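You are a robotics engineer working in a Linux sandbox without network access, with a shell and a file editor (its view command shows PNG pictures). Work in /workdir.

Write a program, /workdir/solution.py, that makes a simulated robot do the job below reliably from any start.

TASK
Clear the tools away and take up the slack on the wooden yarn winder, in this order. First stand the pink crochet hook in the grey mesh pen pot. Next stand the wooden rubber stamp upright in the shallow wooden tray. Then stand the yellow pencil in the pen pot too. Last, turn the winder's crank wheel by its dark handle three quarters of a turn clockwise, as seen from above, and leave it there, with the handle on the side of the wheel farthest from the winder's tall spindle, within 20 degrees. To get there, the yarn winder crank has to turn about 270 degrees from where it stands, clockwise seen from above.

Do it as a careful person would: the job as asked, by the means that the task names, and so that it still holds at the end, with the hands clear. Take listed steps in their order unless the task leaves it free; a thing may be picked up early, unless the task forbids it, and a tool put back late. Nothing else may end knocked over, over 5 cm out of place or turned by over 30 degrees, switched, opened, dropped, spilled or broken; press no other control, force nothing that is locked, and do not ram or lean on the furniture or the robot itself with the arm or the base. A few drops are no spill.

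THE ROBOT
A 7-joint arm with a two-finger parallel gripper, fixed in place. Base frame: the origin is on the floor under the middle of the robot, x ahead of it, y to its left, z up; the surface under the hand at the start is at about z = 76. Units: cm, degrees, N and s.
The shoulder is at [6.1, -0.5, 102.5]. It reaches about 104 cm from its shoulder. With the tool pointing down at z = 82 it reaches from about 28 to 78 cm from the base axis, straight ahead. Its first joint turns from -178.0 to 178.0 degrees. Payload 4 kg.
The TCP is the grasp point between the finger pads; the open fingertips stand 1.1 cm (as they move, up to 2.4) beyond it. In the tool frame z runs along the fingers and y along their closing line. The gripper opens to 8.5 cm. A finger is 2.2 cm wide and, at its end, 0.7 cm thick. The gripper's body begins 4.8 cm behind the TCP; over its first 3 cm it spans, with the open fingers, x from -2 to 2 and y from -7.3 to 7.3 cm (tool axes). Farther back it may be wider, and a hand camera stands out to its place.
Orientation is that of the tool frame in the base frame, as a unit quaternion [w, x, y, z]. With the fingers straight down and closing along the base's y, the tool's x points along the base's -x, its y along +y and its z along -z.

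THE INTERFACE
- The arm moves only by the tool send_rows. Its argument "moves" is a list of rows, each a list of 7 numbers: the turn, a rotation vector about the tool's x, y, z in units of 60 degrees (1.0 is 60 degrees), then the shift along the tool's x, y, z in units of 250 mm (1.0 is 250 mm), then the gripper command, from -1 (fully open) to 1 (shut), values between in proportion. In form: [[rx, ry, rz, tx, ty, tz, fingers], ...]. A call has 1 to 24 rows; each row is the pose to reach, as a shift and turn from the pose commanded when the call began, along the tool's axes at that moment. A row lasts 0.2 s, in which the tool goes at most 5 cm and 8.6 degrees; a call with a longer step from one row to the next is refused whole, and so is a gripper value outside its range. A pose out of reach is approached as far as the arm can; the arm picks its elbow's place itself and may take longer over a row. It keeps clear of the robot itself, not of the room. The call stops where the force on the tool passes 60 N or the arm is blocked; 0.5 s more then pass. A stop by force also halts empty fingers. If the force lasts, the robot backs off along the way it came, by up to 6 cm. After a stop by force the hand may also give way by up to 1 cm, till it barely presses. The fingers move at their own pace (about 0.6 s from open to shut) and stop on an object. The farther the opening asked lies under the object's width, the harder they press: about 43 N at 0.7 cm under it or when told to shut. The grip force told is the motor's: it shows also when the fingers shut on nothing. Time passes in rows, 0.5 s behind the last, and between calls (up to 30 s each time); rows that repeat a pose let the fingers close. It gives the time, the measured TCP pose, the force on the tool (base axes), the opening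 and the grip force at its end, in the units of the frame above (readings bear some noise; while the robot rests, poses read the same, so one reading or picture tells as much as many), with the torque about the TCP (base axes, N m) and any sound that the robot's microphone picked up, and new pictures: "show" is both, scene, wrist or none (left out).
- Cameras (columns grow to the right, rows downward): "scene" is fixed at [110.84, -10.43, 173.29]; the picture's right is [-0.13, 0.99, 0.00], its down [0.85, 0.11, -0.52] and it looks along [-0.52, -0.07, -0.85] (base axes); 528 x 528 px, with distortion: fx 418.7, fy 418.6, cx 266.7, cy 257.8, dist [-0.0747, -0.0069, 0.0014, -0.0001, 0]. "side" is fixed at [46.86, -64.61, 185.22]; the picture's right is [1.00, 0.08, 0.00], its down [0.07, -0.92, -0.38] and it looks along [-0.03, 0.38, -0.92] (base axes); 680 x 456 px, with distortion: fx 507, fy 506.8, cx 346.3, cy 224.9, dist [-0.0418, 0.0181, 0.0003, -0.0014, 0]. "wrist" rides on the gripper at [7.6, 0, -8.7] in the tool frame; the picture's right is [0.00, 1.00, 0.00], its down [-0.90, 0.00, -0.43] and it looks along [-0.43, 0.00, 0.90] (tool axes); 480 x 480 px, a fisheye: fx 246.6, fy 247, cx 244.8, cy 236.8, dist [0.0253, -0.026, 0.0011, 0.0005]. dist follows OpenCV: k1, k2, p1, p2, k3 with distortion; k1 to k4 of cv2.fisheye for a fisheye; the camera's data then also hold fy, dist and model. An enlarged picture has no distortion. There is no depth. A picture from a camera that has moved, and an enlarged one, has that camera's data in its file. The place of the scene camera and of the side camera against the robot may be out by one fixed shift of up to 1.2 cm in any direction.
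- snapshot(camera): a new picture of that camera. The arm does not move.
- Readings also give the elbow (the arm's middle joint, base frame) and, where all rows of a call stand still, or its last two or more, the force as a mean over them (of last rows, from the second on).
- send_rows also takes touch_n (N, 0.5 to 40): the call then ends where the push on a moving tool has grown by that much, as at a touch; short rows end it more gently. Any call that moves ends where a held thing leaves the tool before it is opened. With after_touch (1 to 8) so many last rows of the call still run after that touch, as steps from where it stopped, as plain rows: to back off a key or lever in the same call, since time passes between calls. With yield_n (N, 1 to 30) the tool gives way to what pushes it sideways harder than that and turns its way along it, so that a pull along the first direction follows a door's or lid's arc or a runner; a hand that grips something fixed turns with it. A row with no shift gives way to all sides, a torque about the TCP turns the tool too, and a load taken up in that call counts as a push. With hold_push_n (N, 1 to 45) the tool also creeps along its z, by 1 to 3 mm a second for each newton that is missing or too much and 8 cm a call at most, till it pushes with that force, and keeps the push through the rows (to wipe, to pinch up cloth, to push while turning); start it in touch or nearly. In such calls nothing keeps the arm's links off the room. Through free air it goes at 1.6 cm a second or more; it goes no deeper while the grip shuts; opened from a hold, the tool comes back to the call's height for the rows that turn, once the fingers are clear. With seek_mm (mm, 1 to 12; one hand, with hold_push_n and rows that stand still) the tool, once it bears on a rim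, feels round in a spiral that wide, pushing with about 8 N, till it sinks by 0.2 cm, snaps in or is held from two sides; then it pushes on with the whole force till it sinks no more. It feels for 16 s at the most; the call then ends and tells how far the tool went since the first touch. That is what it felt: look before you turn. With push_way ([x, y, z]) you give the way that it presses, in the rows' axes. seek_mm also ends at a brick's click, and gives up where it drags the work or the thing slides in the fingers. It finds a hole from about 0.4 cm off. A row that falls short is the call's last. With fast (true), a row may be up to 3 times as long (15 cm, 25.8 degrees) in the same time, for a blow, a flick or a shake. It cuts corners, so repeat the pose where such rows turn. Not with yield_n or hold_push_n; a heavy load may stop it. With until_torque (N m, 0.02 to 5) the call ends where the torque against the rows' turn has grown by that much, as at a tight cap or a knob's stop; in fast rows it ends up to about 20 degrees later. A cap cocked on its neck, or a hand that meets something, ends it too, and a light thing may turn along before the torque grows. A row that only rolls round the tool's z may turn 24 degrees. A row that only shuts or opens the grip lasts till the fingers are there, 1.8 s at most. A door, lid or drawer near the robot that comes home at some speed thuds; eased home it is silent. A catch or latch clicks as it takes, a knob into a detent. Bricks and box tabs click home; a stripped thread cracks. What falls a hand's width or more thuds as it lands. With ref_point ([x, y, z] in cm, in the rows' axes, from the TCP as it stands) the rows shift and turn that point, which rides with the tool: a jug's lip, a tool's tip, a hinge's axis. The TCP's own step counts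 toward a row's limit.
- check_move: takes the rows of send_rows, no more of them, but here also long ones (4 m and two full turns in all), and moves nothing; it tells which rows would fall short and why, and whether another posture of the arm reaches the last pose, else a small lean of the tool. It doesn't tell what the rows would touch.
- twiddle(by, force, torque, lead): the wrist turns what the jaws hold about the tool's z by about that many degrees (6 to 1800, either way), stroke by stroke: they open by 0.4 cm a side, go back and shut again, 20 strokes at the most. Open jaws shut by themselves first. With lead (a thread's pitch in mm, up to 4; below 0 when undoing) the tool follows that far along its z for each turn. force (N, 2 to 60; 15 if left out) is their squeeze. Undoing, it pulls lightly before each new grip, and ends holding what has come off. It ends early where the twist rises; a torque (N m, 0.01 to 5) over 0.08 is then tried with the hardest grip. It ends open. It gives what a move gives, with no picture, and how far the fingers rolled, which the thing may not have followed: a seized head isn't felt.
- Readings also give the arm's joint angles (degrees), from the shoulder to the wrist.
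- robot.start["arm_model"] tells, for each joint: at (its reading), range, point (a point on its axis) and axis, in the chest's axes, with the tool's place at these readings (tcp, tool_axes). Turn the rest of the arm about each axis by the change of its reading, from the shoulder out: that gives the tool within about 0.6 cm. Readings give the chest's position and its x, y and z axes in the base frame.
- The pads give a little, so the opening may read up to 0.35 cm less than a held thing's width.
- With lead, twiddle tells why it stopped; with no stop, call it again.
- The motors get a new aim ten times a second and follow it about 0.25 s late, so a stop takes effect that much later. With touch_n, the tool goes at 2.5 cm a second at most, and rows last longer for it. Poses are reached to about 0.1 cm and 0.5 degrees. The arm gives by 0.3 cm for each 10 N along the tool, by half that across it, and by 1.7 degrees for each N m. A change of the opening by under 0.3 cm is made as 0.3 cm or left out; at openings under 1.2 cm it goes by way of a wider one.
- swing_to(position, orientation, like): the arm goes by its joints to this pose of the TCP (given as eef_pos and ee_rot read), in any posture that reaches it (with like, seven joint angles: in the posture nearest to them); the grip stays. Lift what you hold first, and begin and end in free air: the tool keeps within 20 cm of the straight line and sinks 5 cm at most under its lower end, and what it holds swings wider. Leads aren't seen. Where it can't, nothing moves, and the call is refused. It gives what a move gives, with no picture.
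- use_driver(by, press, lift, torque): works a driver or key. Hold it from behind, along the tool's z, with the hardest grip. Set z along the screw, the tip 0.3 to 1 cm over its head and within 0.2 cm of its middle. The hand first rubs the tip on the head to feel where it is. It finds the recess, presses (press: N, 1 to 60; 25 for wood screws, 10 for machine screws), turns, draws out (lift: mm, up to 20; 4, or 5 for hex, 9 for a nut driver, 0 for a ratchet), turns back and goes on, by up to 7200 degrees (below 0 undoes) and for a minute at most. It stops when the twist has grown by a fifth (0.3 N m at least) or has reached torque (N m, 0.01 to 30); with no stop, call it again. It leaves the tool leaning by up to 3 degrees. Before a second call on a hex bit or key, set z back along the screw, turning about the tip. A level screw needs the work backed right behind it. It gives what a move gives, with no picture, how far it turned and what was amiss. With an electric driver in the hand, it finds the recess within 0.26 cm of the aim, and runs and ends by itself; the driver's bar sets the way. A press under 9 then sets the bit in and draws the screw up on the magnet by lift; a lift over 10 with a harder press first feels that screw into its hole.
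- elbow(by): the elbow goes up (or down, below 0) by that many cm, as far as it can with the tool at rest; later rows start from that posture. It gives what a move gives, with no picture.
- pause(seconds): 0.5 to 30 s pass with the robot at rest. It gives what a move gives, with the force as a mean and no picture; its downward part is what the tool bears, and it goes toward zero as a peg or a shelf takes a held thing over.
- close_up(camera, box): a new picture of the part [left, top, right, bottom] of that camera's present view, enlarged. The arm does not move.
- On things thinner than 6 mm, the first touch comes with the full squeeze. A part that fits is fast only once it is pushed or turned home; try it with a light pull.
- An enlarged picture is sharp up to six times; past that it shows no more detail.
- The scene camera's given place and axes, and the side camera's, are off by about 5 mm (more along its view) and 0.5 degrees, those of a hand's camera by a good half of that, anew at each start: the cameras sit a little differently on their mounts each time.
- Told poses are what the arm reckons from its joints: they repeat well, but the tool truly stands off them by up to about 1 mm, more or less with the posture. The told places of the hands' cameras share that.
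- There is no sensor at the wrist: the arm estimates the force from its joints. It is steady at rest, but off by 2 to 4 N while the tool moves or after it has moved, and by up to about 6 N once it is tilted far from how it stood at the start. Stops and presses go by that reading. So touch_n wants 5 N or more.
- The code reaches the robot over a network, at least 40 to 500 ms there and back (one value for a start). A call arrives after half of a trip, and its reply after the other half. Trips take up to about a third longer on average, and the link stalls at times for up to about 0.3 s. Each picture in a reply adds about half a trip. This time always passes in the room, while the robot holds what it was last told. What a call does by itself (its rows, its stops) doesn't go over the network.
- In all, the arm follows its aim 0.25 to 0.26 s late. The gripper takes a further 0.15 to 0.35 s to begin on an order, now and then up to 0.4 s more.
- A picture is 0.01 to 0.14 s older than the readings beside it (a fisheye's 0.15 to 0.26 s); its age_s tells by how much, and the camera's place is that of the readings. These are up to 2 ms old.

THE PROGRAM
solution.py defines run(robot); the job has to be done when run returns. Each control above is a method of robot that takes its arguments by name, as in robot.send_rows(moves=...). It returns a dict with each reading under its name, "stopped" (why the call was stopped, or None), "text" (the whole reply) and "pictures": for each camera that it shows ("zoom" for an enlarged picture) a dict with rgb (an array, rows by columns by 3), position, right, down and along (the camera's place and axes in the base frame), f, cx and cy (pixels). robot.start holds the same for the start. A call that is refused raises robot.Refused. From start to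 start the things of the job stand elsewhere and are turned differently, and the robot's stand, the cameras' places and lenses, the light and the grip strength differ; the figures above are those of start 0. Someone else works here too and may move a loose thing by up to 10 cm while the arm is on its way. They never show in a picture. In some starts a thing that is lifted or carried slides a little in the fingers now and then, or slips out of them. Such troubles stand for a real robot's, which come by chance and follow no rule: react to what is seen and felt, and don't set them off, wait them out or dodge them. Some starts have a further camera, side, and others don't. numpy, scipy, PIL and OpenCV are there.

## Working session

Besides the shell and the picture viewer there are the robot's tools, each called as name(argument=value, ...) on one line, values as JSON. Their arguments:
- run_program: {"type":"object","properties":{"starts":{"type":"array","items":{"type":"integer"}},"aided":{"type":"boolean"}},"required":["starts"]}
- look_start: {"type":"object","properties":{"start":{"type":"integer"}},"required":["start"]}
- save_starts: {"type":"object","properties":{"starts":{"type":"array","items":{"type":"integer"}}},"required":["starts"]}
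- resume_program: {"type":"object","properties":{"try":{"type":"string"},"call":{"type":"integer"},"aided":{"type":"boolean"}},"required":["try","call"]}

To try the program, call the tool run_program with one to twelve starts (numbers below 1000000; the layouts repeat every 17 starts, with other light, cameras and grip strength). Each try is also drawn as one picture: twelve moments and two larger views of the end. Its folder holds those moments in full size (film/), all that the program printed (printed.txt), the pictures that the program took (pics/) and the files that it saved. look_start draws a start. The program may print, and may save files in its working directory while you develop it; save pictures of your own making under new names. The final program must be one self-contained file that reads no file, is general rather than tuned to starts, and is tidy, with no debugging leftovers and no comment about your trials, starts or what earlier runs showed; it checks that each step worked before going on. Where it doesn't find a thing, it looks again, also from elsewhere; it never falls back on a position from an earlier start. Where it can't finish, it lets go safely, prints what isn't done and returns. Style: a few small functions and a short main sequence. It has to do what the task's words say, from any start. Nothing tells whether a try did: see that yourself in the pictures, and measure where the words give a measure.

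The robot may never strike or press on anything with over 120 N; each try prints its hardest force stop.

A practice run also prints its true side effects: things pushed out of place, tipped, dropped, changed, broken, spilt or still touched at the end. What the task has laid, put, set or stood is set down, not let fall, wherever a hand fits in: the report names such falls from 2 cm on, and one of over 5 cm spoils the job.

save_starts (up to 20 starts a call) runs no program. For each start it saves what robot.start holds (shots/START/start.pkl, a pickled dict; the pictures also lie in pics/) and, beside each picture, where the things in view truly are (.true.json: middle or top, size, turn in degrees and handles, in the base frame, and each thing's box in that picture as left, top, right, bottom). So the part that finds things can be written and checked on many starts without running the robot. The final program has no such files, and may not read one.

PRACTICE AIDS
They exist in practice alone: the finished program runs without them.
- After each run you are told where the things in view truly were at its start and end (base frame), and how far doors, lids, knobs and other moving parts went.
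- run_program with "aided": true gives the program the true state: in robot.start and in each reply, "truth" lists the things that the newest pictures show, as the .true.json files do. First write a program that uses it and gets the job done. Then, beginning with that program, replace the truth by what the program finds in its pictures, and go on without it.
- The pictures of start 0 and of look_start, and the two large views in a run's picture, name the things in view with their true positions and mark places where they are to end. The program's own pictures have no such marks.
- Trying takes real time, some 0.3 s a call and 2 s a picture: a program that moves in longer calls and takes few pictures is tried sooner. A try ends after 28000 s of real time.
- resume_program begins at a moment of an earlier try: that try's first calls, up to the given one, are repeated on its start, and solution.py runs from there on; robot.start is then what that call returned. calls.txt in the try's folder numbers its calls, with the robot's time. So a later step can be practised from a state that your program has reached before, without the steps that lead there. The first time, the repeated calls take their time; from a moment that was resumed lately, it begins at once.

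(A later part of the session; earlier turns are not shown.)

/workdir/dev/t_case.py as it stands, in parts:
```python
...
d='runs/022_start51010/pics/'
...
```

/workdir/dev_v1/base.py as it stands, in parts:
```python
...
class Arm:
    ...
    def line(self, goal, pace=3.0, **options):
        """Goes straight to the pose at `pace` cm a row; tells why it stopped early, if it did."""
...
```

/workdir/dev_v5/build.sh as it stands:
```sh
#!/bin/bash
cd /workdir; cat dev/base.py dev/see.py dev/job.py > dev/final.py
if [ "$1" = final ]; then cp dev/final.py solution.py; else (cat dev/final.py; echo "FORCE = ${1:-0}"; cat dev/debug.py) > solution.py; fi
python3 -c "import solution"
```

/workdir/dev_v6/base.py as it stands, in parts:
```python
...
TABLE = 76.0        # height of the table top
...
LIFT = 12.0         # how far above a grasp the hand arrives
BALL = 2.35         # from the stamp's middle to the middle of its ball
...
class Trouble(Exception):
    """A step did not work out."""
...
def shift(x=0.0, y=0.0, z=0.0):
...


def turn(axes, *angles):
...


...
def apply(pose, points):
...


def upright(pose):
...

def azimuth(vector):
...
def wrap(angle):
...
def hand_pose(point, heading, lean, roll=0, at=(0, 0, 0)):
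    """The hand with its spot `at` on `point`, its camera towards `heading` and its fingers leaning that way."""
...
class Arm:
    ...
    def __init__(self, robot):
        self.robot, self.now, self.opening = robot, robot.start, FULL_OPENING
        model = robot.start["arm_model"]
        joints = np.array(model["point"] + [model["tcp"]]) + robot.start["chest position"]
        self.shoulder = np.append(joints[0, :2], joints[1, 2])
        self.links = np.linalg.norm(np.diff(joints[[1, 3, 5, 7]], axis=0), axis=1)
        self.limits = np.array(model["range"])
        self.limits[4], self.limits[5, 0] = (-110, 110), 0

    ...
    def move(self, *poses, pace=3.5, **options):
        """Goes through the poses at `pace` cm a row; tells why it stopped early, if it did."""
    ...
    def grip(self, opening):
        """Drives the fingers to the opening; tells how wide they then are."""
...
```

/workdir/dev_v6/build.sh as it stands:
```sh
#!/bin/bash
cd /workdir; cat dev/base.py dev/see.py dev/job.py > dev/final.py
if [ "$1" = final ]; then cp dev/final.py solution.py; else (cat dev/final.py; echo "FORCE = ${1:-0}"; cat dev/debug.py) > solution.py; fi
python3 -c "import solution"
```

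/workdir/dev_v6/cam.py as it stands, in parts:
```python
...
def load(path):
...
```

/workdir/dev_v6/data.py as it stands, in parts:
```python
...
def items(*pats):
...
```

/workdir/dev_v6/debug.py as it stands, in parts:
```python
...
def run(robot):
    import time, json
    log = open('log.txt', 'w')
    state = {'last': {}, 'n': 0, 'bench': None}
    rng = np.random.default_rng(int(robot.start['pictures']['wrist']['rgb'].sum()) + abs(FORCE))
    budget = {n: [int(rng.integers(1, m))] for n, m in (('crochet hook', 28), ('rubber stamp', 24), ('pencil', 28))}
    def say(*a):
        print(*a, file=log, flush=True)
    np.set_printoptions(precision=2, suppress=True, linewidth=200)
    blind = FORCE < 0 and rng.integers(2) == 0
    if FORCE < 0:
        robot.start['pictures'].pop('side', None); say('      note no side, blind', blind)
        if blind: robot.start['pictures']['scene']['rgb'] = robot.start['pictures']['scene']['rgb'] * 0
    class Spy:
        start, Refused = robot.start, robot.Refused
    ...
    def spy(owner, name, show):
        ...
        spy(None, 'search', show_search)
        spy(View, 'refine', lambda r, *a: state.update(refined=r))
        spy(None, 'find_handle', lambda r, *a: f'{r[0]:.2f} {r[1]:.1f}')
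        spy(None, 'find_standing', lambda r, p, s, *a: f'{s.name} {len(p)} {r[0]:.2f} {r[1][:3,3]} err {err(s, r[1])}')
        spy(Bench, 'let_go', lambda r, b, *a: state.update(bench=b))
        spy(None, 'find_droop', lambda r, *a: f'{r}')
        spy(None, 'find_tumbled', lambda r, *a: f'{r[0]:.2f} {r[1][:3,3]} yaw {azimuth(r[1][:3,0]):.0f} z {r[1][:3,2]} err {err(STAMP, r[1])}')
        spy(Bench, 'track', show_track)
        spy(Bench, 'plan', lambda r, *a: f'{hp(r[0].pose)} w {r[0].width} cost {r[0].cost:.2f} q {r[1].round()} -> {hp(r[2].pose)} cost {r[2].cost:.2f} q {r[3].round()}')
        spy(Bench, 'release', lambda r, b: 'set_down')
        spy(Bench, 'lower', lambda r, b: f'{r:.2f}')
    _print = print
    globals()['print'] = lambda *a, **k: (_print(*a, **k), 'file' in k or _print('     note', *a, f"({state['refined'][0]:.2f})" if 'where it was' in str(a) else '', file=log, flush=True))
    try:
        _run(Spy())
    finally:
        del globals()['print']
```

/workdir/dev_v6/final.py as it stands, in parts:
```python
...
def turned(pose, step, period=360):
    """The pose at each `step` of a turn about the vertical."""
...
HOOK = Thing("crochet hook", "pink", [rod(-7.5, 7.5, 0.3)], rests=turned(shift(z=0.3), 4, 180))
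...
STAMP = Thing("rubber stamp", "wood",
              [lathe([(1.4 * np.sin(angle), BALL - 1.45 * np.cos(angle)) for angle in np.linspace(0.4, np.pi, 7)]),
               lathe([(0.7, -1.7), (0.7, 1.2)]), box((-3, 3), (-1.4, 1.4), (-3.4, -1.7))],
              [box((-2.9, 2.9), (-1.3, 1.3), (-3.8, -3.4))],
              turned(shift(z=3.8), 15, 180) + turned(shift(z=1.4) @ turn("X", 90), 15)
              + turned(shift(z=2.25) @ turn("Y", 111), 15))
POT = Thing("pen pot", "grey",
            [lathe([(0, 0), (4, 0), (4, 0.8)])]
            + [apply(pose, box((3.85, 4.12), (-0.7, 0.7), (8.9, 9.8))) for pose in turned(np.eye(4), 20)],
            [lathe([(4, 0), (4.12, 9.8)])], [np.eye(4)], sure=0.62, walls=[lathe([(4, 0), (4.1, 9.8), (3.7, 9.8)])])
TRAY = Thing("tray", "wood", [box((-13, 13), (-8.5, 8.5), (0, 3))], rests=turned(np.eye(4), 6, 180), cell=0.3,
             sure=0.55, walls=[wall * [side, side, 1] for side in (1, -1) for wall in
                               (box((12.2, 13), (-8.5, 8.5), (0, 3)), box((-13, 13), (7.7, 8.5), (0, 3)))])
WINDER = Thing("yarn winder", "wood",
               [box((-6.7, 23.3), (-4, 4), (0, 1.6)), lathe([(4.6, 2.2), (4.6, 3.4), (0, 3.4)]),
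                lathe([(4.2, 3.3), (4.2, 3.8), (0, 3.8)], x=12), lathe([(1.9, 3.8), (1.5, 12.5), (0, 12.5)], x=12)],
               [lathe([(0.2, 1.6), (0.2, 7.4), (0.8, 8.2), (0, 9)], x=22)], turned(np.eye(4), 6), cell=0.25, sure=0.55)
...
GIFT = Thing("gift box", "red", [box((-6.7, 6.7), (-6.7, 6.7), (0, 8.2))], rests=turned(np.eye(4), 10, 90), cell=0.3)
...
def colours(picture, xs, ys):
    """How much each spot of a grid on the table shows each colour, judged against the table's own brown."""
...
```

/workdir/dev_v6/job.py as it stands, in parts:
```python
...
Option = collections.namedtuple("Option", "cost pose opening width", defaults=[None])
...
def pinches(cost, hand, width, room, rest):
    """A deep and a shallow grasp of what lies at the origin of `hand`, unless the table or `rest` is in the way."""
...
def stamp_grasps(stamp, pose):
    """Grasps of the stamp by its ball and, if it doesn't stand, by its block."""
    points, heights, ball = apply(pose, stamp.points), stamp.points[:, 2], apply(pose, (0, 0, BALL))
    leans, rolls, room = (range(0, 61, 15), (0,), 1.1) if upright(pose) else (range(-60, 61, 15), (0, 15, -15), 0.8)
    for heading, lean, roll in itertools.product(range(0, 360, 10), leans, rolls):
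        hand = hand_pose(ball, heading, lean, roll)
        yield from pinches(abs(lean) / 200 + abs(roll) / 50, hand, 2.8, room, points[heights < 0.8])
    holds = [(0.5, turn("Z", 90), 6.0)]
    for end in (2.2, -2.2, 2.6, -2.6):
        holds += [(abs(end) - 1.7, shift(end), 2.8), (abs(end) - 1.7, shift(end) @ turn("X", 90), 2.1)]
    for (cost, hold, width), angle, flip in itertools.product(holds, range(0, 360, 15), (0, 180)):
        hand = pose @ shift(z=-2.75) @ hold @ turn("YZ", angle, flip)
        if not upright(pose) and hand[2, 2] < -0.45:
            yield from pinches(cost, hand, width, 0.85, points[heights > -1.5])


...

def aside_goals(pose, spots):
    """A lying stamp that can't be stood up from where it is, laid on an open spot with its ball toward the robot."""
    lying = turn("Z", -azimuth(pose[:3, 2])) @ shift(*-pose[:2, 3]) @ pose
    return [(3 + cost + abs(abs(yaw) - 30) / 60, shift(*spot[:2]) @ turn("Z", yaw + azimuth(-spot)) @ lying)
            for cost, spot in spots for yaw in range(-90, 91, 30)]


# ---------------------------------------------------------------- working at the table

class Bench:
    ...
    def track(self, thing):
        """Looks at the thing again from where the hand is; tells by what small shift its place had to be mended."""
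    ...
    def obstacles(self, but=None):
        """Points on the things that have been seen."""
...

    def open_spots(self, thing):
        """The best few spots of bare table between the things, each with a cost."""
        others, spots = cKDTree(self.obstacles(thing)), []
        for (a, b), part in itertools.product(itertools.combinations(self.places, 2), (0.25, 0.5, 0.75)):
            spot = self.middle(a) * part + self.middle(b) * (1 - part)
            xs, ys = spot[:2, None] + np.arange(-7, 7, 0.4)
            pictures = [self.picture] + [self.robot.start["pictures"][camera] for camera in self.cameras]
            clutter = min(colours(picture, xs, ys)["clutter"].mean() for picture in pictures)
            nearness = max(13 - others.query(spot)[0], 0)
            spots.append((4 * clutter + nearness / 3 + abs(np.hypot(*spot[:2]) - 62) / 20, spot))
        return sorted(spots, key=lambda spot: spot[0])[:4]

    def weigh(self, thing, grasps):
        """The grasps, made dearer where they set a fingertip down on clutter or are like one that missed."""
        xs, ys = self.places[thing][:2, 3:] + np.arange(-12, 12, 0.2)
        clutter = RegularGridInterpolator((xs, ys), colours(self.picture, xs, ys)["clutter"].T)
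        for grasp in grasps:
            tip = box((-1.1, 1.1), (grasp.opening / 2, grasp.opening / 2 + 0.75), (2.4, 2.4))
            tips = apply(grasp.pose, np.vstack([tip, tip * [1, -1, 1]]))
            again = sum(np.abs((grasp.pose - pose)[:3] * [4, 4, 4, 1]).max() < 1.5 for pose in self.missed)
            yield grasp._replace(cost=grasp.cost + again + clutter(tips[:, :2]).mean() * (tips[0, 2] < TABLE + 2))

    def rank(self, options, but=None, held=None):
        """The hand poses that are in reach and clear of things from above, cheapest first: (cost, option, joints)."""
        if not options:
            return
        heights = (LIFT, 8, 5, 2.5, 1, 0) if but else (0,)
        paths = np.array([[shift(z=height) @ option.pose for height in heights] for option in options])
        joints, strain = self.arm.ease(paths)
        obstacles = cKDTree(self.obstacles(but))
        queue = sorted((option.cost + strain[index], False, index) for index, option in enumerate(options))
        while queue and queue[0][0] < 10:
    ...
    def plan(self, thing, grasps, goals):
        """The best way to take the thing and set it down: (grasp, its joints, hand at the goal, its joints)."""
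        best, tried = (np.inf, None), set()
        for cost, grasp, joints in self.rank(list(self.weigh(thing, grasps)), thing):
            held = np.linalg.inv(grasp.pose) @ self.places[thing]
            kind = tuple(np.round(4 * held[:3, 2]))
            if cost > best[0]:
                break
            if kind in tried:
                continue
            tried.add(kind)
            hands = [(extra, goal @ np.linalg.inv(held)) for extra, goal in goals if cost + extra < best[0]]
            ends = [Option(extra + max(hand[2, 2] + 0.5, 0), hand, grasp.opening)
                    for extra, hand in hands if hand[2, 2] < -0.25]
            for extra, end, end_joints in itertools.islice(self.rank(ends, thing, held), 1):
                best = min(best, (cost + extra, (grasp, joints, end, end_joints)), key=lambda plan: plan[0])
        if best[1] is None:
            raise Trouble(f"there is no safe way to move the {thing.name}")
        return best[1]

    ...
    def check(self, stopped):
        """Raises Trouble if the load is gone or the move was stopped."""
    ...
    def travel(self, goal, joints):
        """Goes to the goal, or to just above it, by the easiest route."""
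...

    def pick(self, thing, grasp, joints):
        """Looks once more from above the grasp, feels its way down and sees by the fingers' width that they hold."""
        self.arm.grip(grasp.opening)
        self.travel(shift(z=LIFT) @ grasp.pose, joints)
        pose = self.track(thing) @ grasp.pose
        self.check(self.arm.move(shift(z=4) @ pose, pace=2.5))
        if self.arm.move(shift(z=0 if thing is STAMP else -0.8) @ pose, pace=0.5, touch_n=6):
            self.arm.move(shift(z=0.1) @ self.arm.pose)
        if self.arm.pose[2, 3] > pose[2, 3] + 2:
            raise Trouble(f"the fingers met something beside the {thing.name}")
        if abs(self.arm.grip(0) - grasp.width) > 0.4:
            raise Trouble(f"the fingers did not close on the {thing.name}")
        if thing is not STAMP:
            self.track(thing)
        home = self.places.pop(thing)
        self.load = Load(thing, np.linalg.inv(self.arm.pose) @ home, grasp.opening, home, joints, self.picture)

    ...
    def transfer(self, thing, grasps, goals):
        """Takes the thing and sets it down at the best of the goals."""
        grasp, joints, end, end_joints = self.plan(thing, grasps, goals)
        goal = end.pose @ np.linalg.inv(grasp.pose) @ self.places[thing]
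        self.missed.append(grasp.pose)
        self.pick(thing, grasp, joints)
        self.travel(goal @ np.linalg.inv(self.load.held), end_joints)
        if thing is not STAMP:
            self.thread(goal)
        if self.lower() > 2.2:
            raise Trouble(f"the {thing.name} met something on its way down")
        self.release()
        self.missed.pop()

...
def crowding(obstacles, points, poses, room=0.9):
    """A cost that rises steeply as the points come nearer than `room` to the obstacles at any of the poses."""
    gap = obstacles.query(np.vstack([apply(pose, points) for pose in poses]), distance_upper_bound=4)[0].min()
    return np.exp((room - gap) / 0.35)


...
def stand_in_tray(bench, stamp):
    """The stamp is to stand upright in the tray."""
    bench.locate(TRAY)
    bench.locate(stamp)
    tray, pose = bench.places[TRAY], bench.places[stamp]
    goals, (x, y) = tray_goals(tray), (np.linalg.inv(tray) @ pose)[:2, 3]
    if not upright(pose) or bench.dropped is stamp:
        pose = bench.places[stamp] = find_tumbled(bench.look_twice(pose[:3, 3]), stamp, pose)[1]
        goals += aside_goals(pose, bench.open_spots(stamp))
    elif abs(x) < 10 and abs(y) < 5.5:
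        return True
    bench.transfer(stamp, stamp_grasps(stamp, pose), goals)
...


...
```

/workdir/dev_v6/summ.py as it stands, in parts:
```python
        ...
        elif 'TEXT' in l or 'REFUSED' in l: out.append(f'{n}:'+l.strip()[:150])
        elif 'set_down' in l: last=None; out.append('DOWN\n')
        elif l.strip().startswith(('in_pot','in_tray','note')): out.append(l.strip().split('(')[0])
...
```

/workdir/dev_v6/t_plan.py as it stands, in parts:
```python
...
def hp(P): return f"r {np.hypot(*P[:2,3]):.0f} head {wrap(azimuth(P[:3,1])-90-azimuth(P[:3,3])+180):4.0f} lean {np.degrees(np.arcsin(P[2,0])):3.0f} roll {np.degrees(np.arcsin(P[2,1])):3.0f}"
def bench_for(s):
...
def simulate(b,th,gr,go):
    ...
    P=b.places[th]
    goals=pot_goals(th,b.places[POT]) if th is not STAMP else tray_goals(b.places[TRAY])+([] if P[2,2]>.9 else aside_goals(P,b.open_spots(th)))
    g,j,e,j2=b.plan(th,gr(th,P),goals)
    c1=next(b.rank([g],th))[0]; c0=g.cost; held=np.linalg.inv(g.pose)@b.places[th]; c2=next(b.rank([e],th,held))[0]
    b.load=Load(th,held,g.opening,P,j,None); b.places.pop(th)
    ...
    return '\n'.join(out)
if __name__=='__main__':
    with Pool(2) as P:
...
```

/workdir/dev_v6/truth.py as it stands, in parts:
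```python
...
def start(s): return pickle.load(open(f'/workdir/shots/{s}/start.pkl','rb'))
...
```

```bash
cd /workdir; cat > dev/t_land.py <<'E'
# random landings of a dropped stamp along its way to the tray: is there a plan, and how tight is it?
import sys,re; sys.path.insert(0,'dev')
from t_plan import *
def setup(k):
    rng=np.random.default_rng(k); s=k%17; b,T=bench_for(s); tray=b.places[TRAY]; pot=b.places[POT]
    b.places[HOOK]=pot@turn('Z',rng.uniform(0,360))@shift(-3,0,.6)@turn('Y',-57)@shift(7.5)
    a,c=b.places[STAMP][:2,3],tray[:2,3]; ob=cKDTree(b.obstacles(STAMP)); kind=['flat','flat','end','flat','up'][k%5]
    while True:
        t=rng.uniform(.15,1.05); az=azimuth(a)+t*wrap(azimuth(c)-azimuth(a)); r=np.hypot(*a)*(1-t)+t*np.hypot(*c)
        xy=apply(turn('Z',az),(r,0,0))[:2]+rng.normal(0,4,2)
        rest={'flat':shift(z=1.4)@turn('X',90),'end':shift(z=2.25)@turn('Y',111),'up':shift(z=3.8)}[kind]
        P=shift(*xy,76.1)@turn('Z',rng.uniform(0,360))@rest
        w=(np.linalg.inv(b.places[WINDER])@P)[:2,3]; g=(np.linalg.inv(b.places[GIFT])@P)[:2,3]
        if np.hypot(*(xy-pot[:2,3]))<5 or (-7<w[0]<24 and abs(w[1])<5) or np.abs(g).max()<7: continue
        gap=ob.query(apply(P,STAMP.points))[0].min()
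        if .25<gap<(1.5 if k%2 else 99): break
    b.places[STAMP]=P; loc=(np.linalg.inv(tray)@P)[:2,3]
    return b,f'{k} s{s} {kind} tray{loc.round(0)} pot {np.hypot(*(xy-pot[:2,3])):.0f} gap {gap:.1f} r{np.hypot(*xy):.0f} ball {wrap(azimuth(P[:3,2])-azimuth(P[:3,3])):.0f}:'
def case(k):
    b,out=setup(k)
    for i in range(3):
        t=time.time()
        try: again,line=simulate(b,STAMP,stamp_grasps,None)
        except Trouble as e: return out+' FAIL'
        out+=' ['+re.sub(r' +',' ',line[7:line.index('| route')])+f' {time.time()-t:.0f}s]'
        if not again: return out
    return out+' LOOP'
if __name__=='__main__':
    with Pool(2) as P:
        for l in P.imap(case,eval(sys.argv[1])): print(l,flush=True)
E
sed -i 's|return np.exp((room - gap) / 0.35)|return np.exp((room - gap) / 0.28)|' dev/job.py; time OMP_NUM_THREADS=1 timeout 570 python3 dev/t_land.py "range(240)" > /tmp/land0.txt; wc -l /tmp/land0.txt; grep -c "FAIL\|LOOP" /tmp/land0.txt; grep "FAIL\|LOOP" /tmp/land0.txt | cut -c1-130
```

```text
240 /tmp/land0.txt
23
16 s16 flat tray[ 27. -10.] pot 8 gap 1.9 r81 ball 95: FAIL
17 s0 end tray[18. 65.] pot 46 gap 0.5 r75 ball 86: FAIL
26 s9 flat tray[-3. 27.] pot 8 gap 1.1 r78 ball 170: FAIL
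41 s7 flat tray[9. 2.] pot 27 gap 0.5 r93 ball 3: FAIL
42 s8 end tray[ -2. -16.] pot 30 gap 5.5 r79 ball 40: [0.1/0.2 r 81 head -145 lean -15 roll 0 w2.8 | 3.9 r 60 head -35 lean -15 ro
47 s13 end tray[17.  1.] pot 13 gap 0.7 r81 ball 108: [0.9/1.1 r 81 head 19 lean 14 roll 21 w2.1 | 4.4 r 84 head 61 lean 14 roll 2
53 s2 flat tray[7. 3.] pot 14 gap 0.4 r86 ball 142: FAIL
57 s6 end tray[-41.  -8.] pot 44 gap 1.0 r85 ball -82: FAIL
65 s14 flat tray[ -3. -26.] pot 8 gap 0.6 r80 ball -15: FAIL
108 s6 flat tray[-13. -14.] pot 46 gap 1.7 r94 ball 39: FAIL
113 s11 flat tray[-5.  5.] pot 43 gap 0.8 r78 ball -1: FAIL
123 s4 flat tray[-15.  48.] pot 45 gap 1.2 r93 ball -55: FAIL
135 s16 flat tray[16. -7.] pot 12 gap 0.6 r79 ball 37: FAIL
147 s11 end tray[-8. -3.] pot 46 gap 1.1 r78 ball 30: [0.5/0.6 r 76 head 31 lean 24 roll 0 w2.8 | 4.1 r 57 head 151 lean 24 roll 0
155 s2 flat tray[-4. -2.] pot 22 gap 1.4 r94 ball -90: FAIL
175 s5 flat tray[ 5. -5.] pot 32 gap 0.3 r85 ball -19: FAIL
178 s8 flat tray[-14. -32.] pot 31 gap 6.6 r77 ball 31: [0.1/0.2 r 79 head -150 lean -15 roll 0 w2.8 | 3.7 r 61 head -31 lean -15 
185 s15 flat tray[-6.  4.] pot 19 gap 0.6 r73 ball 65: FAIL
196 s9 flat tray[-2. 28.] pot 7 gap 0.4 r76 ball -82: FAIL
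201 s14 flat tray[ -5. -41.] pot 8 gap 0.4 r79 ball 89: FAIL
203 s16 flat tray[ 29. -11.] pot 9 gap 0.8 r81 ball -12: FAIL
212 s8 end tray[ -4. -24.] pot 32 gap 12.4 r81 ball 74: [0.6/0.7 r 82 head -100 lean 0 roll -15 w2.8 | 3.7 r 62 head -23 lean -0 r
237 s16 end tray[22. -8.] pot 8 gap 1.1 r80 ball -21: FAIL
real	4m32.652s
user	8m51.957s
sys	0m1.974s
```

```bash
cd /workdir; grep LOOP /tmp/land0.txt | cut -c1-420; python3 - <<'E'
s=open('dev/job.py').read()
a='''    for (cost, hold, width), angle, flip in itertools.product(holds, range(0, 360, 15), (0, 180)):
        hand = pose @ shift(z=-2.75) @ hold @ turn("YZ", angle, flip)
        if not upright(pose) and hand[2, 2] < -0.45:
            yield from pinches(cost, hand, width, 0.85, points[heights > -1.5])
'''
b='''    for (cost, hold, width), angle, roll, flip in itertools.product(holds, range(0, 360, 15), (0, 15, -15), (0, 180)):
        hand = pose @ shift(z=-2.75) @ hold @ turn("YXZ", angle, roll, flip)
        if not upright(pose) and hand[2, 2] < -0.45:
            yield from pinches(cost + abs(roll) / 10, hand, width, 0.85 + abs(roll) / 60, points[heights > -1.5])
'''
assert a in s; open('dev/job.py','w').write(s.replace(a,b))
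E
L=$(grep "FAIL" /tmp/land0.txt | cut -d' ' -f1 | tr '\n' ','); OMP_NUM_THREADS=1 python3 dev/t_land.py "[$L]" | cut -c1-170; OMP_NUM_THREADS=1 python3 dev/t_case.py | cut -c1-170 | grep -v "^ *\[1[01]"
```

```text
42 s8 end tray[ -2. -16.] pot 30 gap 5.5 r79 ball 40: [0.1/0.2 r 81 head -145 lean -15 roll 0 w2.8 | 3.9 r 60 head -35 lean -15 roll 0  1s] [0.0/0.0 r 59 head -44 lean 0 roll 0 w2.8 | 3.8 r 59 head -44 lean -0 roll 0  2s] [0.0/0.0 r 59 head -44 lean 0 roll 0 w2.8 | 3.8 r 59 head -44 lean 0 roll 0  2s] LOOP
47 s13 end tray[17.  1.] pot 13 gap 0.7 r81 ball 108: [0.9/1.1 r 81 head 19 lean 14 roll 21 w2.1 | 4.4 r 84 head 61 lean 14 roll 21  1s] [0.1/0.2 r 80 head -15 lean 15 roll 0 w2.8 | 4.4 r 80 head -15 lean 15 roll 0  2s] [0.1/0.1 r 80 head -15 lean 15 roll 0 w2.8 | 4.3 r 80 head -15 lean 15 roll 0  2s] LOOP
147 s11 end tray[-8. -3.] pot 46 gap 1.1 r78 ball 30: [0.5/0.6 r 76 head 31 lean 24 roll 0 w2.8 | 4.1 r 57 head 151 lean 24 roll 0  1s] [0.0/0.2 r 53 head -18 lean 0 roll 0 w2.8 | 3.5 r 56 head 45 lean -0 roll 0  2s] [0.0/0.0 r 56 head 45 lean 0 roll 0 w2.8 | 3.1 r 61 head 45 lean 0 roll 0  1s] LOOP
178 s8 flat tray[-14. -32.] pot 31 gap 6.6 r77 ball 31: [0.1/0.2 r 79 head -150 lean -15 roll 0 w2.8 | 3.7 r 61 head -31 lean -15 roll 0  1s] [0.0/0.0 r 60 head -25 lean 0 roll 0 w2.8 | 3.8 r 59 head -25 lean 0 roll 0  2s] [0.0/0.0 r 59 head -24 lean 0 roll 0 w2.8 | 3.8 r 59 head -24 lean 0 roll 0  2s] LOOP
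212 s8 end tray[ -4. -24.] pot 32 gap 12.4 r81 ball 74: [0.6/0.7 r 82 head -100 lean 0 roll -15 w2.8 | 3.7 r 62 head -23 lean -0 roll -15  1s] [0.0/0.0 r 62 head -17 lean 0 roll 0 w2.8 | 4.0 r 59 head -17 lean -0 roll 0  2s] [0.0/0.0 r 59 head -15 lean 0 roll 0 w2.8 | 4.0 r 59 head -15 lean 0 roll 0  2s] LOOP
16 s16 flat tray[ 27. -10.] pot 8 gap 1.9 r81 ball 95: FAIL
17 s0 end tray[18. 65.] pot 46 gap 0.5 r75 ball 86: [2.0/2.1 r 75 head -95 lean -9 roll -15 w2.8 | 5.6 r 61 head -31 lean -9 roll -15  2s] [0.3/1.3 r 57 head 134 lean -45
26 s9 flat tray[-3. 27.] pot 8 gap 1.1 r78 ball 170: [2.9/3.6 r 81 head 78 lean -0 roll 15 w2.1 | 3.7 r 56 head 59 lean -0 roll 15  1s] [0.1/0.4 r 51 head 132 lean -30 ro
41 s7 flat tray[9. 2.] pot 27 gap 0.5 r93 ball 3: FAIL
53 s2 flat tray[7. 3.] pot 14 gap 0.4 r86 ball 142: FAIL
57 s6 end tray[-41.  -8.] pot 44 gap 1.0 r85 ball -82: [2.0/3.6 r 84 head -72 lean 54 roll -9 w2.8 | 5.0 r 65 head -80 lean 54 roll -9  1s] [0.3/0.4 r 66 head -95 lean -4
65 s14 flat tray[ -3. -26.] pot 8 gap 0.6 r80 ball -15: [2.3/2.5 r 77 head 73 lean 0 roll 15 w2.1 | 3.2 r 62 head -117 lean -0 roll 15  1s] [0.1/0.3 r 58 head -42 lean 30
108 s6 flat tray[-13. -14.] pot 46 gap 1.7 r94 ball 39: FAIL
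113 s11 flat tray[-5.  5.] pot 43 gap 0.8 r78 ball -1: [2.6/2.7 r 75 head 88 lean 0 roll 15 w2.1 | 4.0 r 59 head -60 lean 0 roll 15  1s] [0.1/0.4 r 52 head -135 lean -30 
123 s4 flat tray[-15.  48.] pot 45 gap 1.2 r93 ball -55: FAIL
135 s16 flat tray[16. -7.] pot 12 gap 0.6 r79 ball 37: FAIL
155 s2 flat tray[-4. -2.] pot 22 gap 1.4 r94 ball -90: FAIL
175 s5 flat tray[ 5. -5.] pot 32 gap 0.3 r85 ball -19: FAIL
185 s15 flat tray[-6.  4.] pot 19 gap 0.6 r73 ball 65: FAIL
196 s9 flat tray[-2. 28.] pot 7 gap 0.4 r76 ball -82: FAIL
201 s14 flat tray[ -5. -41.] pot 8 gap 0.4 r79 ball 89: FAIL
203 s16 flat tray[ 29. -11.] pot 9 gap 0.8 r81 ball -12: FAIL
237 s16 end tray[22. -8.] pot 8 gap 1.1 r80 ball -21: FAIL
0.4953707754611969 [53.73 61.44 77.78] [-0.53 -0.85 -0.03] [ 0.85 -0.53 -0.04] tray [42.67 74.29] 94.00564774428598
350 66
    [8.84 2.3  0.83 0.15] {' pot': 0.29, 'hook': 0.8} r 84 head  103 lean -13 roll  17 2.1
    [9.3  2.62 0.96 0.15] {' pot': 0.29, 'hook': 0.8} r 84 head  -77 lean  13 roll -17 2.1
    [9.78 2.71 0.84 0.15] {' pot': 0.26, 'hook': 0.95} r 84 head  104 lean -13 roll  17 2.1
[(np.float64(2.0), array([65., 61., 79.])), (np.float64(2.5), array([42., 40., 80.])), (np.float64(2.6), array([54., 30., 78.])), (np.float64(2.6), array([62., 59., 78.])
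there is no safe way to move the rubber stamp
0.5017523169517517 [53.8  61.5  77.52] [-0.53 -0.84 -0.06] [ 0.85 -0.53 -0.03] tray [42.67 74.29] 94.00564774428598
228 36
[(np.float64(2.0), array([65., 61., 79.])), (np.float64(2.5), array([42., 40., 80.])), (np.float64(2.6), array([54., 30., 78.])), (np.float64(2.6), array([62., 59., 78.])
there is no safe way to move the rubber stamp
```

```bash
cd /workdir; python3 - <<'E'
s=open('dev/job.py').read()
def cut(a,b,new):
    global s
    i,j=s.index(a),s.index(b); s=s[:i]+new+s[j:]
def sub(a,b):
    global s
    assert s.count(a)==1,(a,s.count(a)); s=s.replace(a,b)
cut('def aside_goals(','# ---------------------------------------------------------------- working','''def presses(thing, pose):
    """The shut fingers with their lowest corner on top of the thing."""
    points = apply(pose, thing.points)
    top = points[points[:, 2] > points[:, 2].max() - 0.3].mean(axis=0)
    return [Option(abs(lean) / 100, hand_pose(top, heading, lean, at=(-1.1 * np.sign(lean), 0, 2.4)), 0)
            for heading in range(0, 360, 15) for lean in range(-45, 61, 15)]


''')
cut('    def open_spots(','    def weigh(','''    def open_spots(self, thing):
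        """Spots of bare table between the things, each with a cost, the best first."""
        others, spots = cKDTree(self.obstacles(thing)), []
        pictures = [self.picture] + [self.robot.start["pictures"][camera] for camera in self.cameras]
        for three in itertools.combinations_with_replacement(map(self.middle, self.places), 3):
            spot = np.append(np.mean(three, axis=0)[:2], TABLE + 2.7)
            xs, ys = spot[:2, None] + np.arange(-7, 7, 0.4)
            clutter = min(colours(picture, xs, ys)["clutter"].mean() for picture in pictures)
            nearness = max(10 - others.query(spot)[0], 0)
            spots.append((4 * clutter + nearness / 3 + abs(np.hypot(*spot[:2]) - 62) / 30, spot))
        return sorted(spots, key=lambda spot: spot[0])[:12]

    def aside_goals(self, stamp):
        """The lying stamp moved to where a leaning grasp of its ball has room to stand it up."""
        pose = self.places[stamp]
        lying = turn("Z", 180 - azimuth(pose[:3, 2])) @ shift(*-apply(pose, (0, 0, BALL))[:2]) @ pose
        grasps = [Option(cost, hand_pose(spot, azimuth(spot) + yaw, 45), 4.4)
                  for cost, spot in self.open_spots(stamp) for yaw in range(-90, 91, 30)]
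        return [(3 + cost, shift(*grasp.pose[:2, 3]) @ turn("Z", azimuth(grasp.pose[:3, 2])) @ lying)
                for cost, grasp, _ in itertools.islice(self.rank(grasps, stamp), 30)]

    def slide_goals(self, thing):
        """The thing slid a short way over free table, best away from other things and toward an open spot."""
        pose, others, spot = self.places[thing], cKDTree(self.obstacles(thing)), self.open_spots(thing)[0][1]
        for slide in [apply(way, (length, 0, 0)) for way in turned(np.eye(4), 15) for length in (3, 6)]:
            gaps = [others.query(apply(pose, thing.points) + part * slide)[0].min() for part in np.linspace(0, 1, 7)]
            if min(gaps[1:]) > min(gaps[0], 0.6):
                gain = np.linalg.norm(spot - pose[:3, 3]) - np.linalg.norm(spot - pose[:3, 3] - slide)
                yield 1.5 - gain / 4 + max(4 - gaps[-1], 0) / 2, shift(*slide) @ pose

''')
sub('''"""The best way to take the thing and set it down: (grasp, its joints, hand at the goal, its joints)."""''',
    '''"""The best way to move the thing, if there is one: (grasp, its joints, hand at the goal, its joints)."""''')
sub('''        if best[1] is None:
            raise Trouble(f"there is no safe way to move the {thing.name}")
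''','')
cut('    def pick(','        if abs(self.arm.grip(0)','''    def reach(self, thing, grasp, joints, past):
        """Looks once more from above the grasp and feels its way down, to at most `past` cm beyond it."""
        self.arm.grip(grasp.opening)
        self.travel(shift(z=LIFT) @ grasp.pose, joints)
        pose = self.track(thing) @ grasp.pose
        self.check(self.arm.move(shift(z=4) @ pose, pace=2.5))
        touched = self.arm.move(shift(z=-past) @ pose, pace=0.5, touch_n=6)
        if self.arm.pose[2, 3] > pose[2, 3] + 2:
            raise Trouble(f"the fingers met something beside the {thing.name}")
        return touched

    def drag(self, thing):
        """Slides a thing that can't be taken where it lies toward the open, under the fingertips."""
        plan = self.plan(thing, presses(thing, self.places[thing]), list(self.slide_goals(thing)))
        if not plan:
            raise Trouble(f"there is no safe way to move the {thing.name}")
        press, joints, end, _ = plan
        self.missed.append(press.pose)
        self.reach(thing, press, joints, 1.0)
        self.arm.move(shift(*(end.pose - press.pose)[:3, 3]) @ self.arm.pose, pace=0.5, touch_n=15)
        self.arm.move(shift(z=LIFT) @ self.arm.pose, pace=2)

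    def pick(self, thing, grasp, joints):
        """Takes the thing, and sees by the fingers' width that they hold it."""
        if self.reach(thing, grasp, joints, 0 if thing is STAMP else 0.8):
            self.arm.move(shift(z=0.1) @ self.arm.pose)
''')
sub('''        """Takes the thing and sets it down at the best of the goals."""
        grasp, joints, end, end_joints = self.plan(thing, grasps, goals)
''','''        """Takes the thing and sets it down at the best of the goals, or else drags it to where that may be done."""
        plan = self.plan(thing, grasps, goals)
        if not plan:
            self.drag(thing)
            return
        grasp, joints, end, end_joints = plan
''')
sub('goals += aside_goals(pose, bench.open_spots(stamp))','goals += bench.aside_goals(stamp)')
open('dev/job.py','w').write(s)
s=open('dev/t_plan.py').read()
sub("aside_goals(P,b.open_spots(th))","b.aside_goals(th)")
sub("    g,j,e,j2=b.plan(th,gr(th,P),goals)\n","""    plan=b.plan(th,gr(th,P),goals)
    if not plan:
        plan=b.plan(th,presses(th,P),list(b.slide_goals(th)))
        if not plan: raise Trouble('no way')
        g,j,e,j2=plan; d=(e.pose-g.pose)[:3,3]; b.places[th]=shift(*d)@P
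        return True,f'       DRAG {next(b.rank([g],th))[0]:.1f} {hp(g.pose)} by {d[:2].round()} {e.cost:.1f} | route'
    g,j,e,j2=plan
""")
open('dev/t_plan.py','w').write(s)
E
sed -i 's/for i in range(3):/for i in range(5):/' dev/t_land.py
L=$(grep "FAIL\|LOOP" /tmp/land0.txt | cut -d' ' -f1 | tr '\n' ','); OMP_NUM_THREADS=1 python3 dev/t_land.py "[$L]" | sed -E 's/head -?[0-9]+ //g; s/roll -?[0-9]+ //g; s/tray\[[^]]*\] //; s/lean/l/g' | cut -c1-230; OMP_NUM_THREADS=1 python3 dev/t_case.py | grep "^("
```

```text
16 s16 flat pot 8 gap 1.9 r81 ball 95: [DRAG 1.2 r 81 l 60 by [2. 3.] 2.0  3s] [DRAG 1.0 r 83 l 60 by [ 1. -3.] 1.5  3s] [0.9/6.9 r 85 l 30 w2.1 | 3.5 r 67 l 30  1s] [0.1/0.3 r 63 l -30 w2.8 | 0.1 r 80 l 60  5s]
17 s0 end pot 46 gap 0.5 r75 ball 86: [2.0/2.1 r 75 l -9 w2.8 | 4.1 r 71 l -9  3s] [0.4/0.5 r 69 l -45 w2.8 | 0.2 r 85 l 65  4s]
26 s9 flat pot 8 gap 1.1 r78 ball 170: [2.9/3.6 r 81 l -0 w2.1 | 3.7 r 58 l -0  2s] [0.2/0.3 r 58 l 30 w2.8 | 0.2 r 81 l -55  2s]
41 s7 flat pot 27 gap 0.5 r93 ball 3: [DRAG 0.6 r 90 l 45 by [ 3. -5.] 1.3  3s] [0.9/1.3 r 94 l 45 w2.8 | 4.2 r 60 l 45  1s] [0.2/0.2 r 60 l -30 w2.8 | 0.2 r 91 l 58  4s]
42 s8 end pot 30 gap 5.5 r79 ball 40: [0.1/0.2 r 81 l -15 w2.8 | 3.3 r 66 l -15  2s] [0.3/0.4 r 66 l 45 w2.8 | 0.2 r 77 l -63  2s]
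47 s13 end pot 13 gap 0.7 r81 ball 108: [0.9/1.1 r 81 l 14 w2.1 | 4.2 r 84 l 14  3s] [0.3/0.7 r 82 l 45 w2.8 | 0.3 r 82 l -66  2s]
53 s2 flat pot 14 gap 0.4 r86 ball 142: [DRAG 0.5 r 88 l -30 by [-0. 3.] 1.9  3s] [0.4/2.8 r 83 l -15 w2.8 | 0.6 r 88 l 70  2s]
57 s6 end pot 44 gap 1.0 r85 ball -82: [2.0/3.6 r 84 l 54 w2.8 | 3.6 r 66 l 54  1s] [0.3/0.4 r 66 l -45 w2.8 | 0.2 r 84 l 64  2s]
65 s14 flat pot 8 gap 0.6 r80 ball -15: [2.3/2.5 r 77 l 0 w2.1 | 3.5 r 66 l -0  2s] [0.1/0.2 r 65 l 30 w2.8 | 0.2 r 86 l -59  2s]
108 s6 flat pot 46 gap 1.7 r94 ball 39: [DRAG 0.6 r 91 l -45 by [-6. 0.] 0.6  3s] [0.6/0.7 r 87 l -45 w6.0 | 3.3 r 62 l -45  1s] [0.2/0.3 r 62 l -30 w2.8 | 0.1 r 84 l 60  3s]
113 s11 flat pot 43 gap 0.8 r78 ball -1: [2.6/2.7 r 75 l 0 w2.1 | 3.3 r 64 l 0  2s] [0.1/0.2 r 62 l -30 w2.8 | 0.1 r 71 l 59  2s]
123 s4 flat pot 45 gap 1.2 r93 ball -55: [DRAG 0.6 r 91 l -45 by [-6. 2.] 0.2  3s] [0.4/0.6 r 89 l -45 w2.8 | 3.8 r 49 l -45  2s] [0.1/0.3 r 49 l -30 w2.8 | 0.1 r 87 l 60  3s]
135 s16 flat pot 12 gap 0.6 r79 ball 37: [DRAG 0.3 r 77 l 15 by [3. 0.] 2.5  4s] [0.1/2.6 r 82 l 15 w2.8 | 3.4 r 62 l 15  2s] [0.2/0.2 r 62 l -30 w2.8 | 0.1 r 80 l 58  5s]
147 s11 end pot 46 gap 1.1 r78 ball 30: [0.5/0.6 r 76 l 24 w2.8 | 3.4 r 61 l 24  2s] [0.3/0.4 r 60 l -45 w2.8 | 0.2 r 72 l 63  2s]
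155 s2 flat pot 22 gap 1.4 r94 ball -90: [DRAG 0.5 r 94 l -45 by [-5. -3.] 0.5  3s] [1.3/2.9 r 92 l 30 w2.1 | 4.0 r 72 l 30  1s] [0.1/0.3 r 69 l -30 w2.8 | 0.1 r 91 l 58  2s]
175 s5 flat pot 32 gap 0.3 r85 ball -19: [DRAG 0.4 r 83 l -30 by [-6. -2.] 1.2  3s] [0.8/0.9 r 82 l -30 w2.8 | 3.9 r 54 l -30  2s] [0.2/0.3 r 53 l 30 w2.8 | 0.1 r 79 l -55  1s]
178 s8 flat pot 31 gap 6.6 r77 ball 31: [0.1/0.2 r 79 l -15 w2.8 | 3.3 r 66 l -15  2s] [0.2/0.2 r 66 l 30 w2.8 | 0.1 r 76 l -57  2s]
185 s15 flat pot 19 gap 0.6 r73 ball 65: [DRAG 0.2 r 72 l -15 by [2. 3.] 1.9  5s] [0.6/0.8 r 77 l 30 w2.8 | 4.0 r 71 l 30  2s] [0.1/0.2 r 71 l -30 w2.8 | 0.1 r 78 l 59  2s]
196 s9 flat pot 7 gap 0.4 r76 ball -82: [DRAG 1.3 r 75 l 60 by [-3. 5.] 1.2  3s] [0.8/0.9 r 79 l 15 w2.1 | 3.7 r 61 l 15  2s] [0.2/0.3 r 59 l -30 w2.8 | 0.1 r 81 l 60  2s]
201 s14 flat pot 8 gap 0.4 r79 ball 89: [DRAG 0.4 r 79 l -30 by [-5. -3.] 0.7  3s] [0.2/0.3 r 75 l -15 w2.8 | 3.4 r 64 l -15  2s] [0.1/0.2 r 64 l 30 w2.8 | 0.1 r 86 l -59  2s]
203 s16 flat pot 9 gap 0.8 r81 ball -12: FAIL
212 s8 end pot 32 gap 12.4 r81 ball 74: [0.6/0.7 r 82 l 0 w2.8 | 3.4 r 66 l 0  2s] [0.4/0.5 r 65 l 60 w2.8 | 0.1 r 76 l -51  2s]
237 s16 end pot 8 gap 1.1 r80 ball -21: [DRAG 0.5 r 78 l 15 by [-6. 0.] 1.1  3s] [2.0/3.0 r 73 l -54 w2.8 | 3.6 r 60 l -54  2s] [0.4/0.5 r 60 l 60 w2.8 | 0.1 r 80 l -50  4s]
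(True, '       DRAG 0.6 r 84 head   41 lean  30 roll   0 by [ 4. -4.] 1.7 | route')
(True, '       DRAG 0.5 r 84 head   41 lean  30 roll   0 by [ 4. -4.] 1.7 | route')
```

```bash
cd /workdir; python3 - <<'E'
import pickle,numpy as np
m=pickle.load(open('shots/10/start.pkl','rb'))['arm_model']
s=open('dev/debug.py').read()
s=s.replace('''    log = open('log.txt', 'w')
''','''    log = open('log.txt', 'w')
    if 'arm_model' not in robot.start:
        robot.start.update(robot.pause(seconds=0.5))
        robot.start.update(arm_model=%r, pictures={c: robot.snapshot(camera=c)['pictures'][c] for c in ('scene', 'side', 'wrist')})
''' % ({k:np.array(v).tolist() for k,v in m.items()},))
s=s.replace("""lambda r, *a: f'{hp(r[0].pose)} w""","""lambda r, *a: 'NO PLAN' if not r else f'{hp(r[0].pose)} w""")
s=s.replace("""        spy(Bench, 'release',""","""        spy(Bench, 'drag', lambda r, *a: 'dragged')
        spy(Bench, 'release',""")
open('dev/debug.py','w').write(s)
s=open('dev/summ.py').read()
s=s.replace("        elif 'set_down' in l:","        elif 'dragged' in l or 'NO PLAN' in l: out.append(f'{n}:'+l.split('(')[0].strip())\n        elif 'set_down' in l:")
open('dev/summ.py','w').write(s)
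E
dev/build.sh
```

```text
(no output)
```

resume_program(try="022_start51010", call=57, aided=true)

```text
start 51010: the program crashed; ended at 150 s after 0 calls; force stops 0; side effects: stamp tipped; picture: runs/023_start51010/film.png
truly, at the start (base frame, cm): crochet hook middle [33.1, 45.8, 76.3], turned 167.0 degrees; pot top [48.4, 52.2, 76.4], turned -85.0 degrees; rubber stamp middle [62.9, 40.6, 79.8], turned 99.0 degrees; wooden tray top [42.9, 74.4, 76.3], turned -86.0 degrees; pencil middle [35.6, 26.3, 76.4], turned 52.0 degrees; yarn winder crank middle [72.1, 24.5, 79.4], turned to 0.0 degrees (shut 0.0, open 360.0); pen pot middle [48.4, 52.2, 80.9], turned -85.0 degrees; index card middle [52.5, 39.5, 76.1], turned -87.0 degrees; wooden tray middle [42.9, 74.4, 77.5], turned -86.0 degrees; ink pad middle [56.5, 25.0, 76.8], turned -90.0 degrees
truly, at the end (base frame, cm): crochet hook middle [48.3, 53.2, 82.7], turned 96.0 degrees; pot top [48.4, 52.1, 76.4], turned -85.0 degrees; rubber stamp middle [53.9, 61.6, 77.4], turned 148.0 degrees; wooden tray top [42.9, 74.4, 76.3], turned -86.0 degrees; pencil middle [35.6, 26.3, 76.4], turned 52.0 degrees; yarn winder crank middle [72.1, 24.5, 79.4], turned to 0.0 degrees (shut 0.0, open 360.0); pen pot middle [48.4, 52.1, 80.9], turned -85.0 degrees; wooden tray middle [42.9, 74.4, 77.5], turned -86.0 degrees; loose yarn middle [65.7, 52.9, 77.3]; index card middle [52.5, 39.5, 76.1], turned -87.0 degrees; yarn winder spindle middle [72.5, 36.5, 83.0], turned to 0.0 degrees (shut 0.0, open 360.0); pompom hanging loop middle [67.5, 89.9, 76.5]; pompom middle [65.9, 94.8, 78.6]
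truly, parts that move: yarn winder crank turns from 0 (shut) to 360 (open) degrees: 0 at the start, 0 to 0 on the way, 0 at the end; yarn winder spindle turns from 0 (shut) to 360 (open) degrees: 0 at the start, 0 to 0 on the way, 0 at the end; desk lamp switch slides from 0 (shut) to 2 (open) mm: -0 at the start, -0 to -0 on the way, -0 at the end; kitchen scale tare button slides from 0 (shut) to 2 (open) mm: -0 at the start, -0 to -0 on the way, -0 at the end; cream second upper arch turns from 0 (shut) to 180 (open) degrees: 168 at the start, 168 to 168 on the way, 168 at the end; cream second lower arch turns from 0 (shut) to 180 (open) degrees: 168 at the start, 168 to 168 on the way, 168 at the end
Traceback (most recent call last):
  File "solution.py", line 1004, in run
    rng = np.random.default_rng(int(robot.start['pictures']['wrist']['rgb'].sum()) + abs(FORCE))
                                    ~~~~~~~~~~~~~~~~~~~~~~~^^^^^^^^^
KeyError: 'wrist'
```

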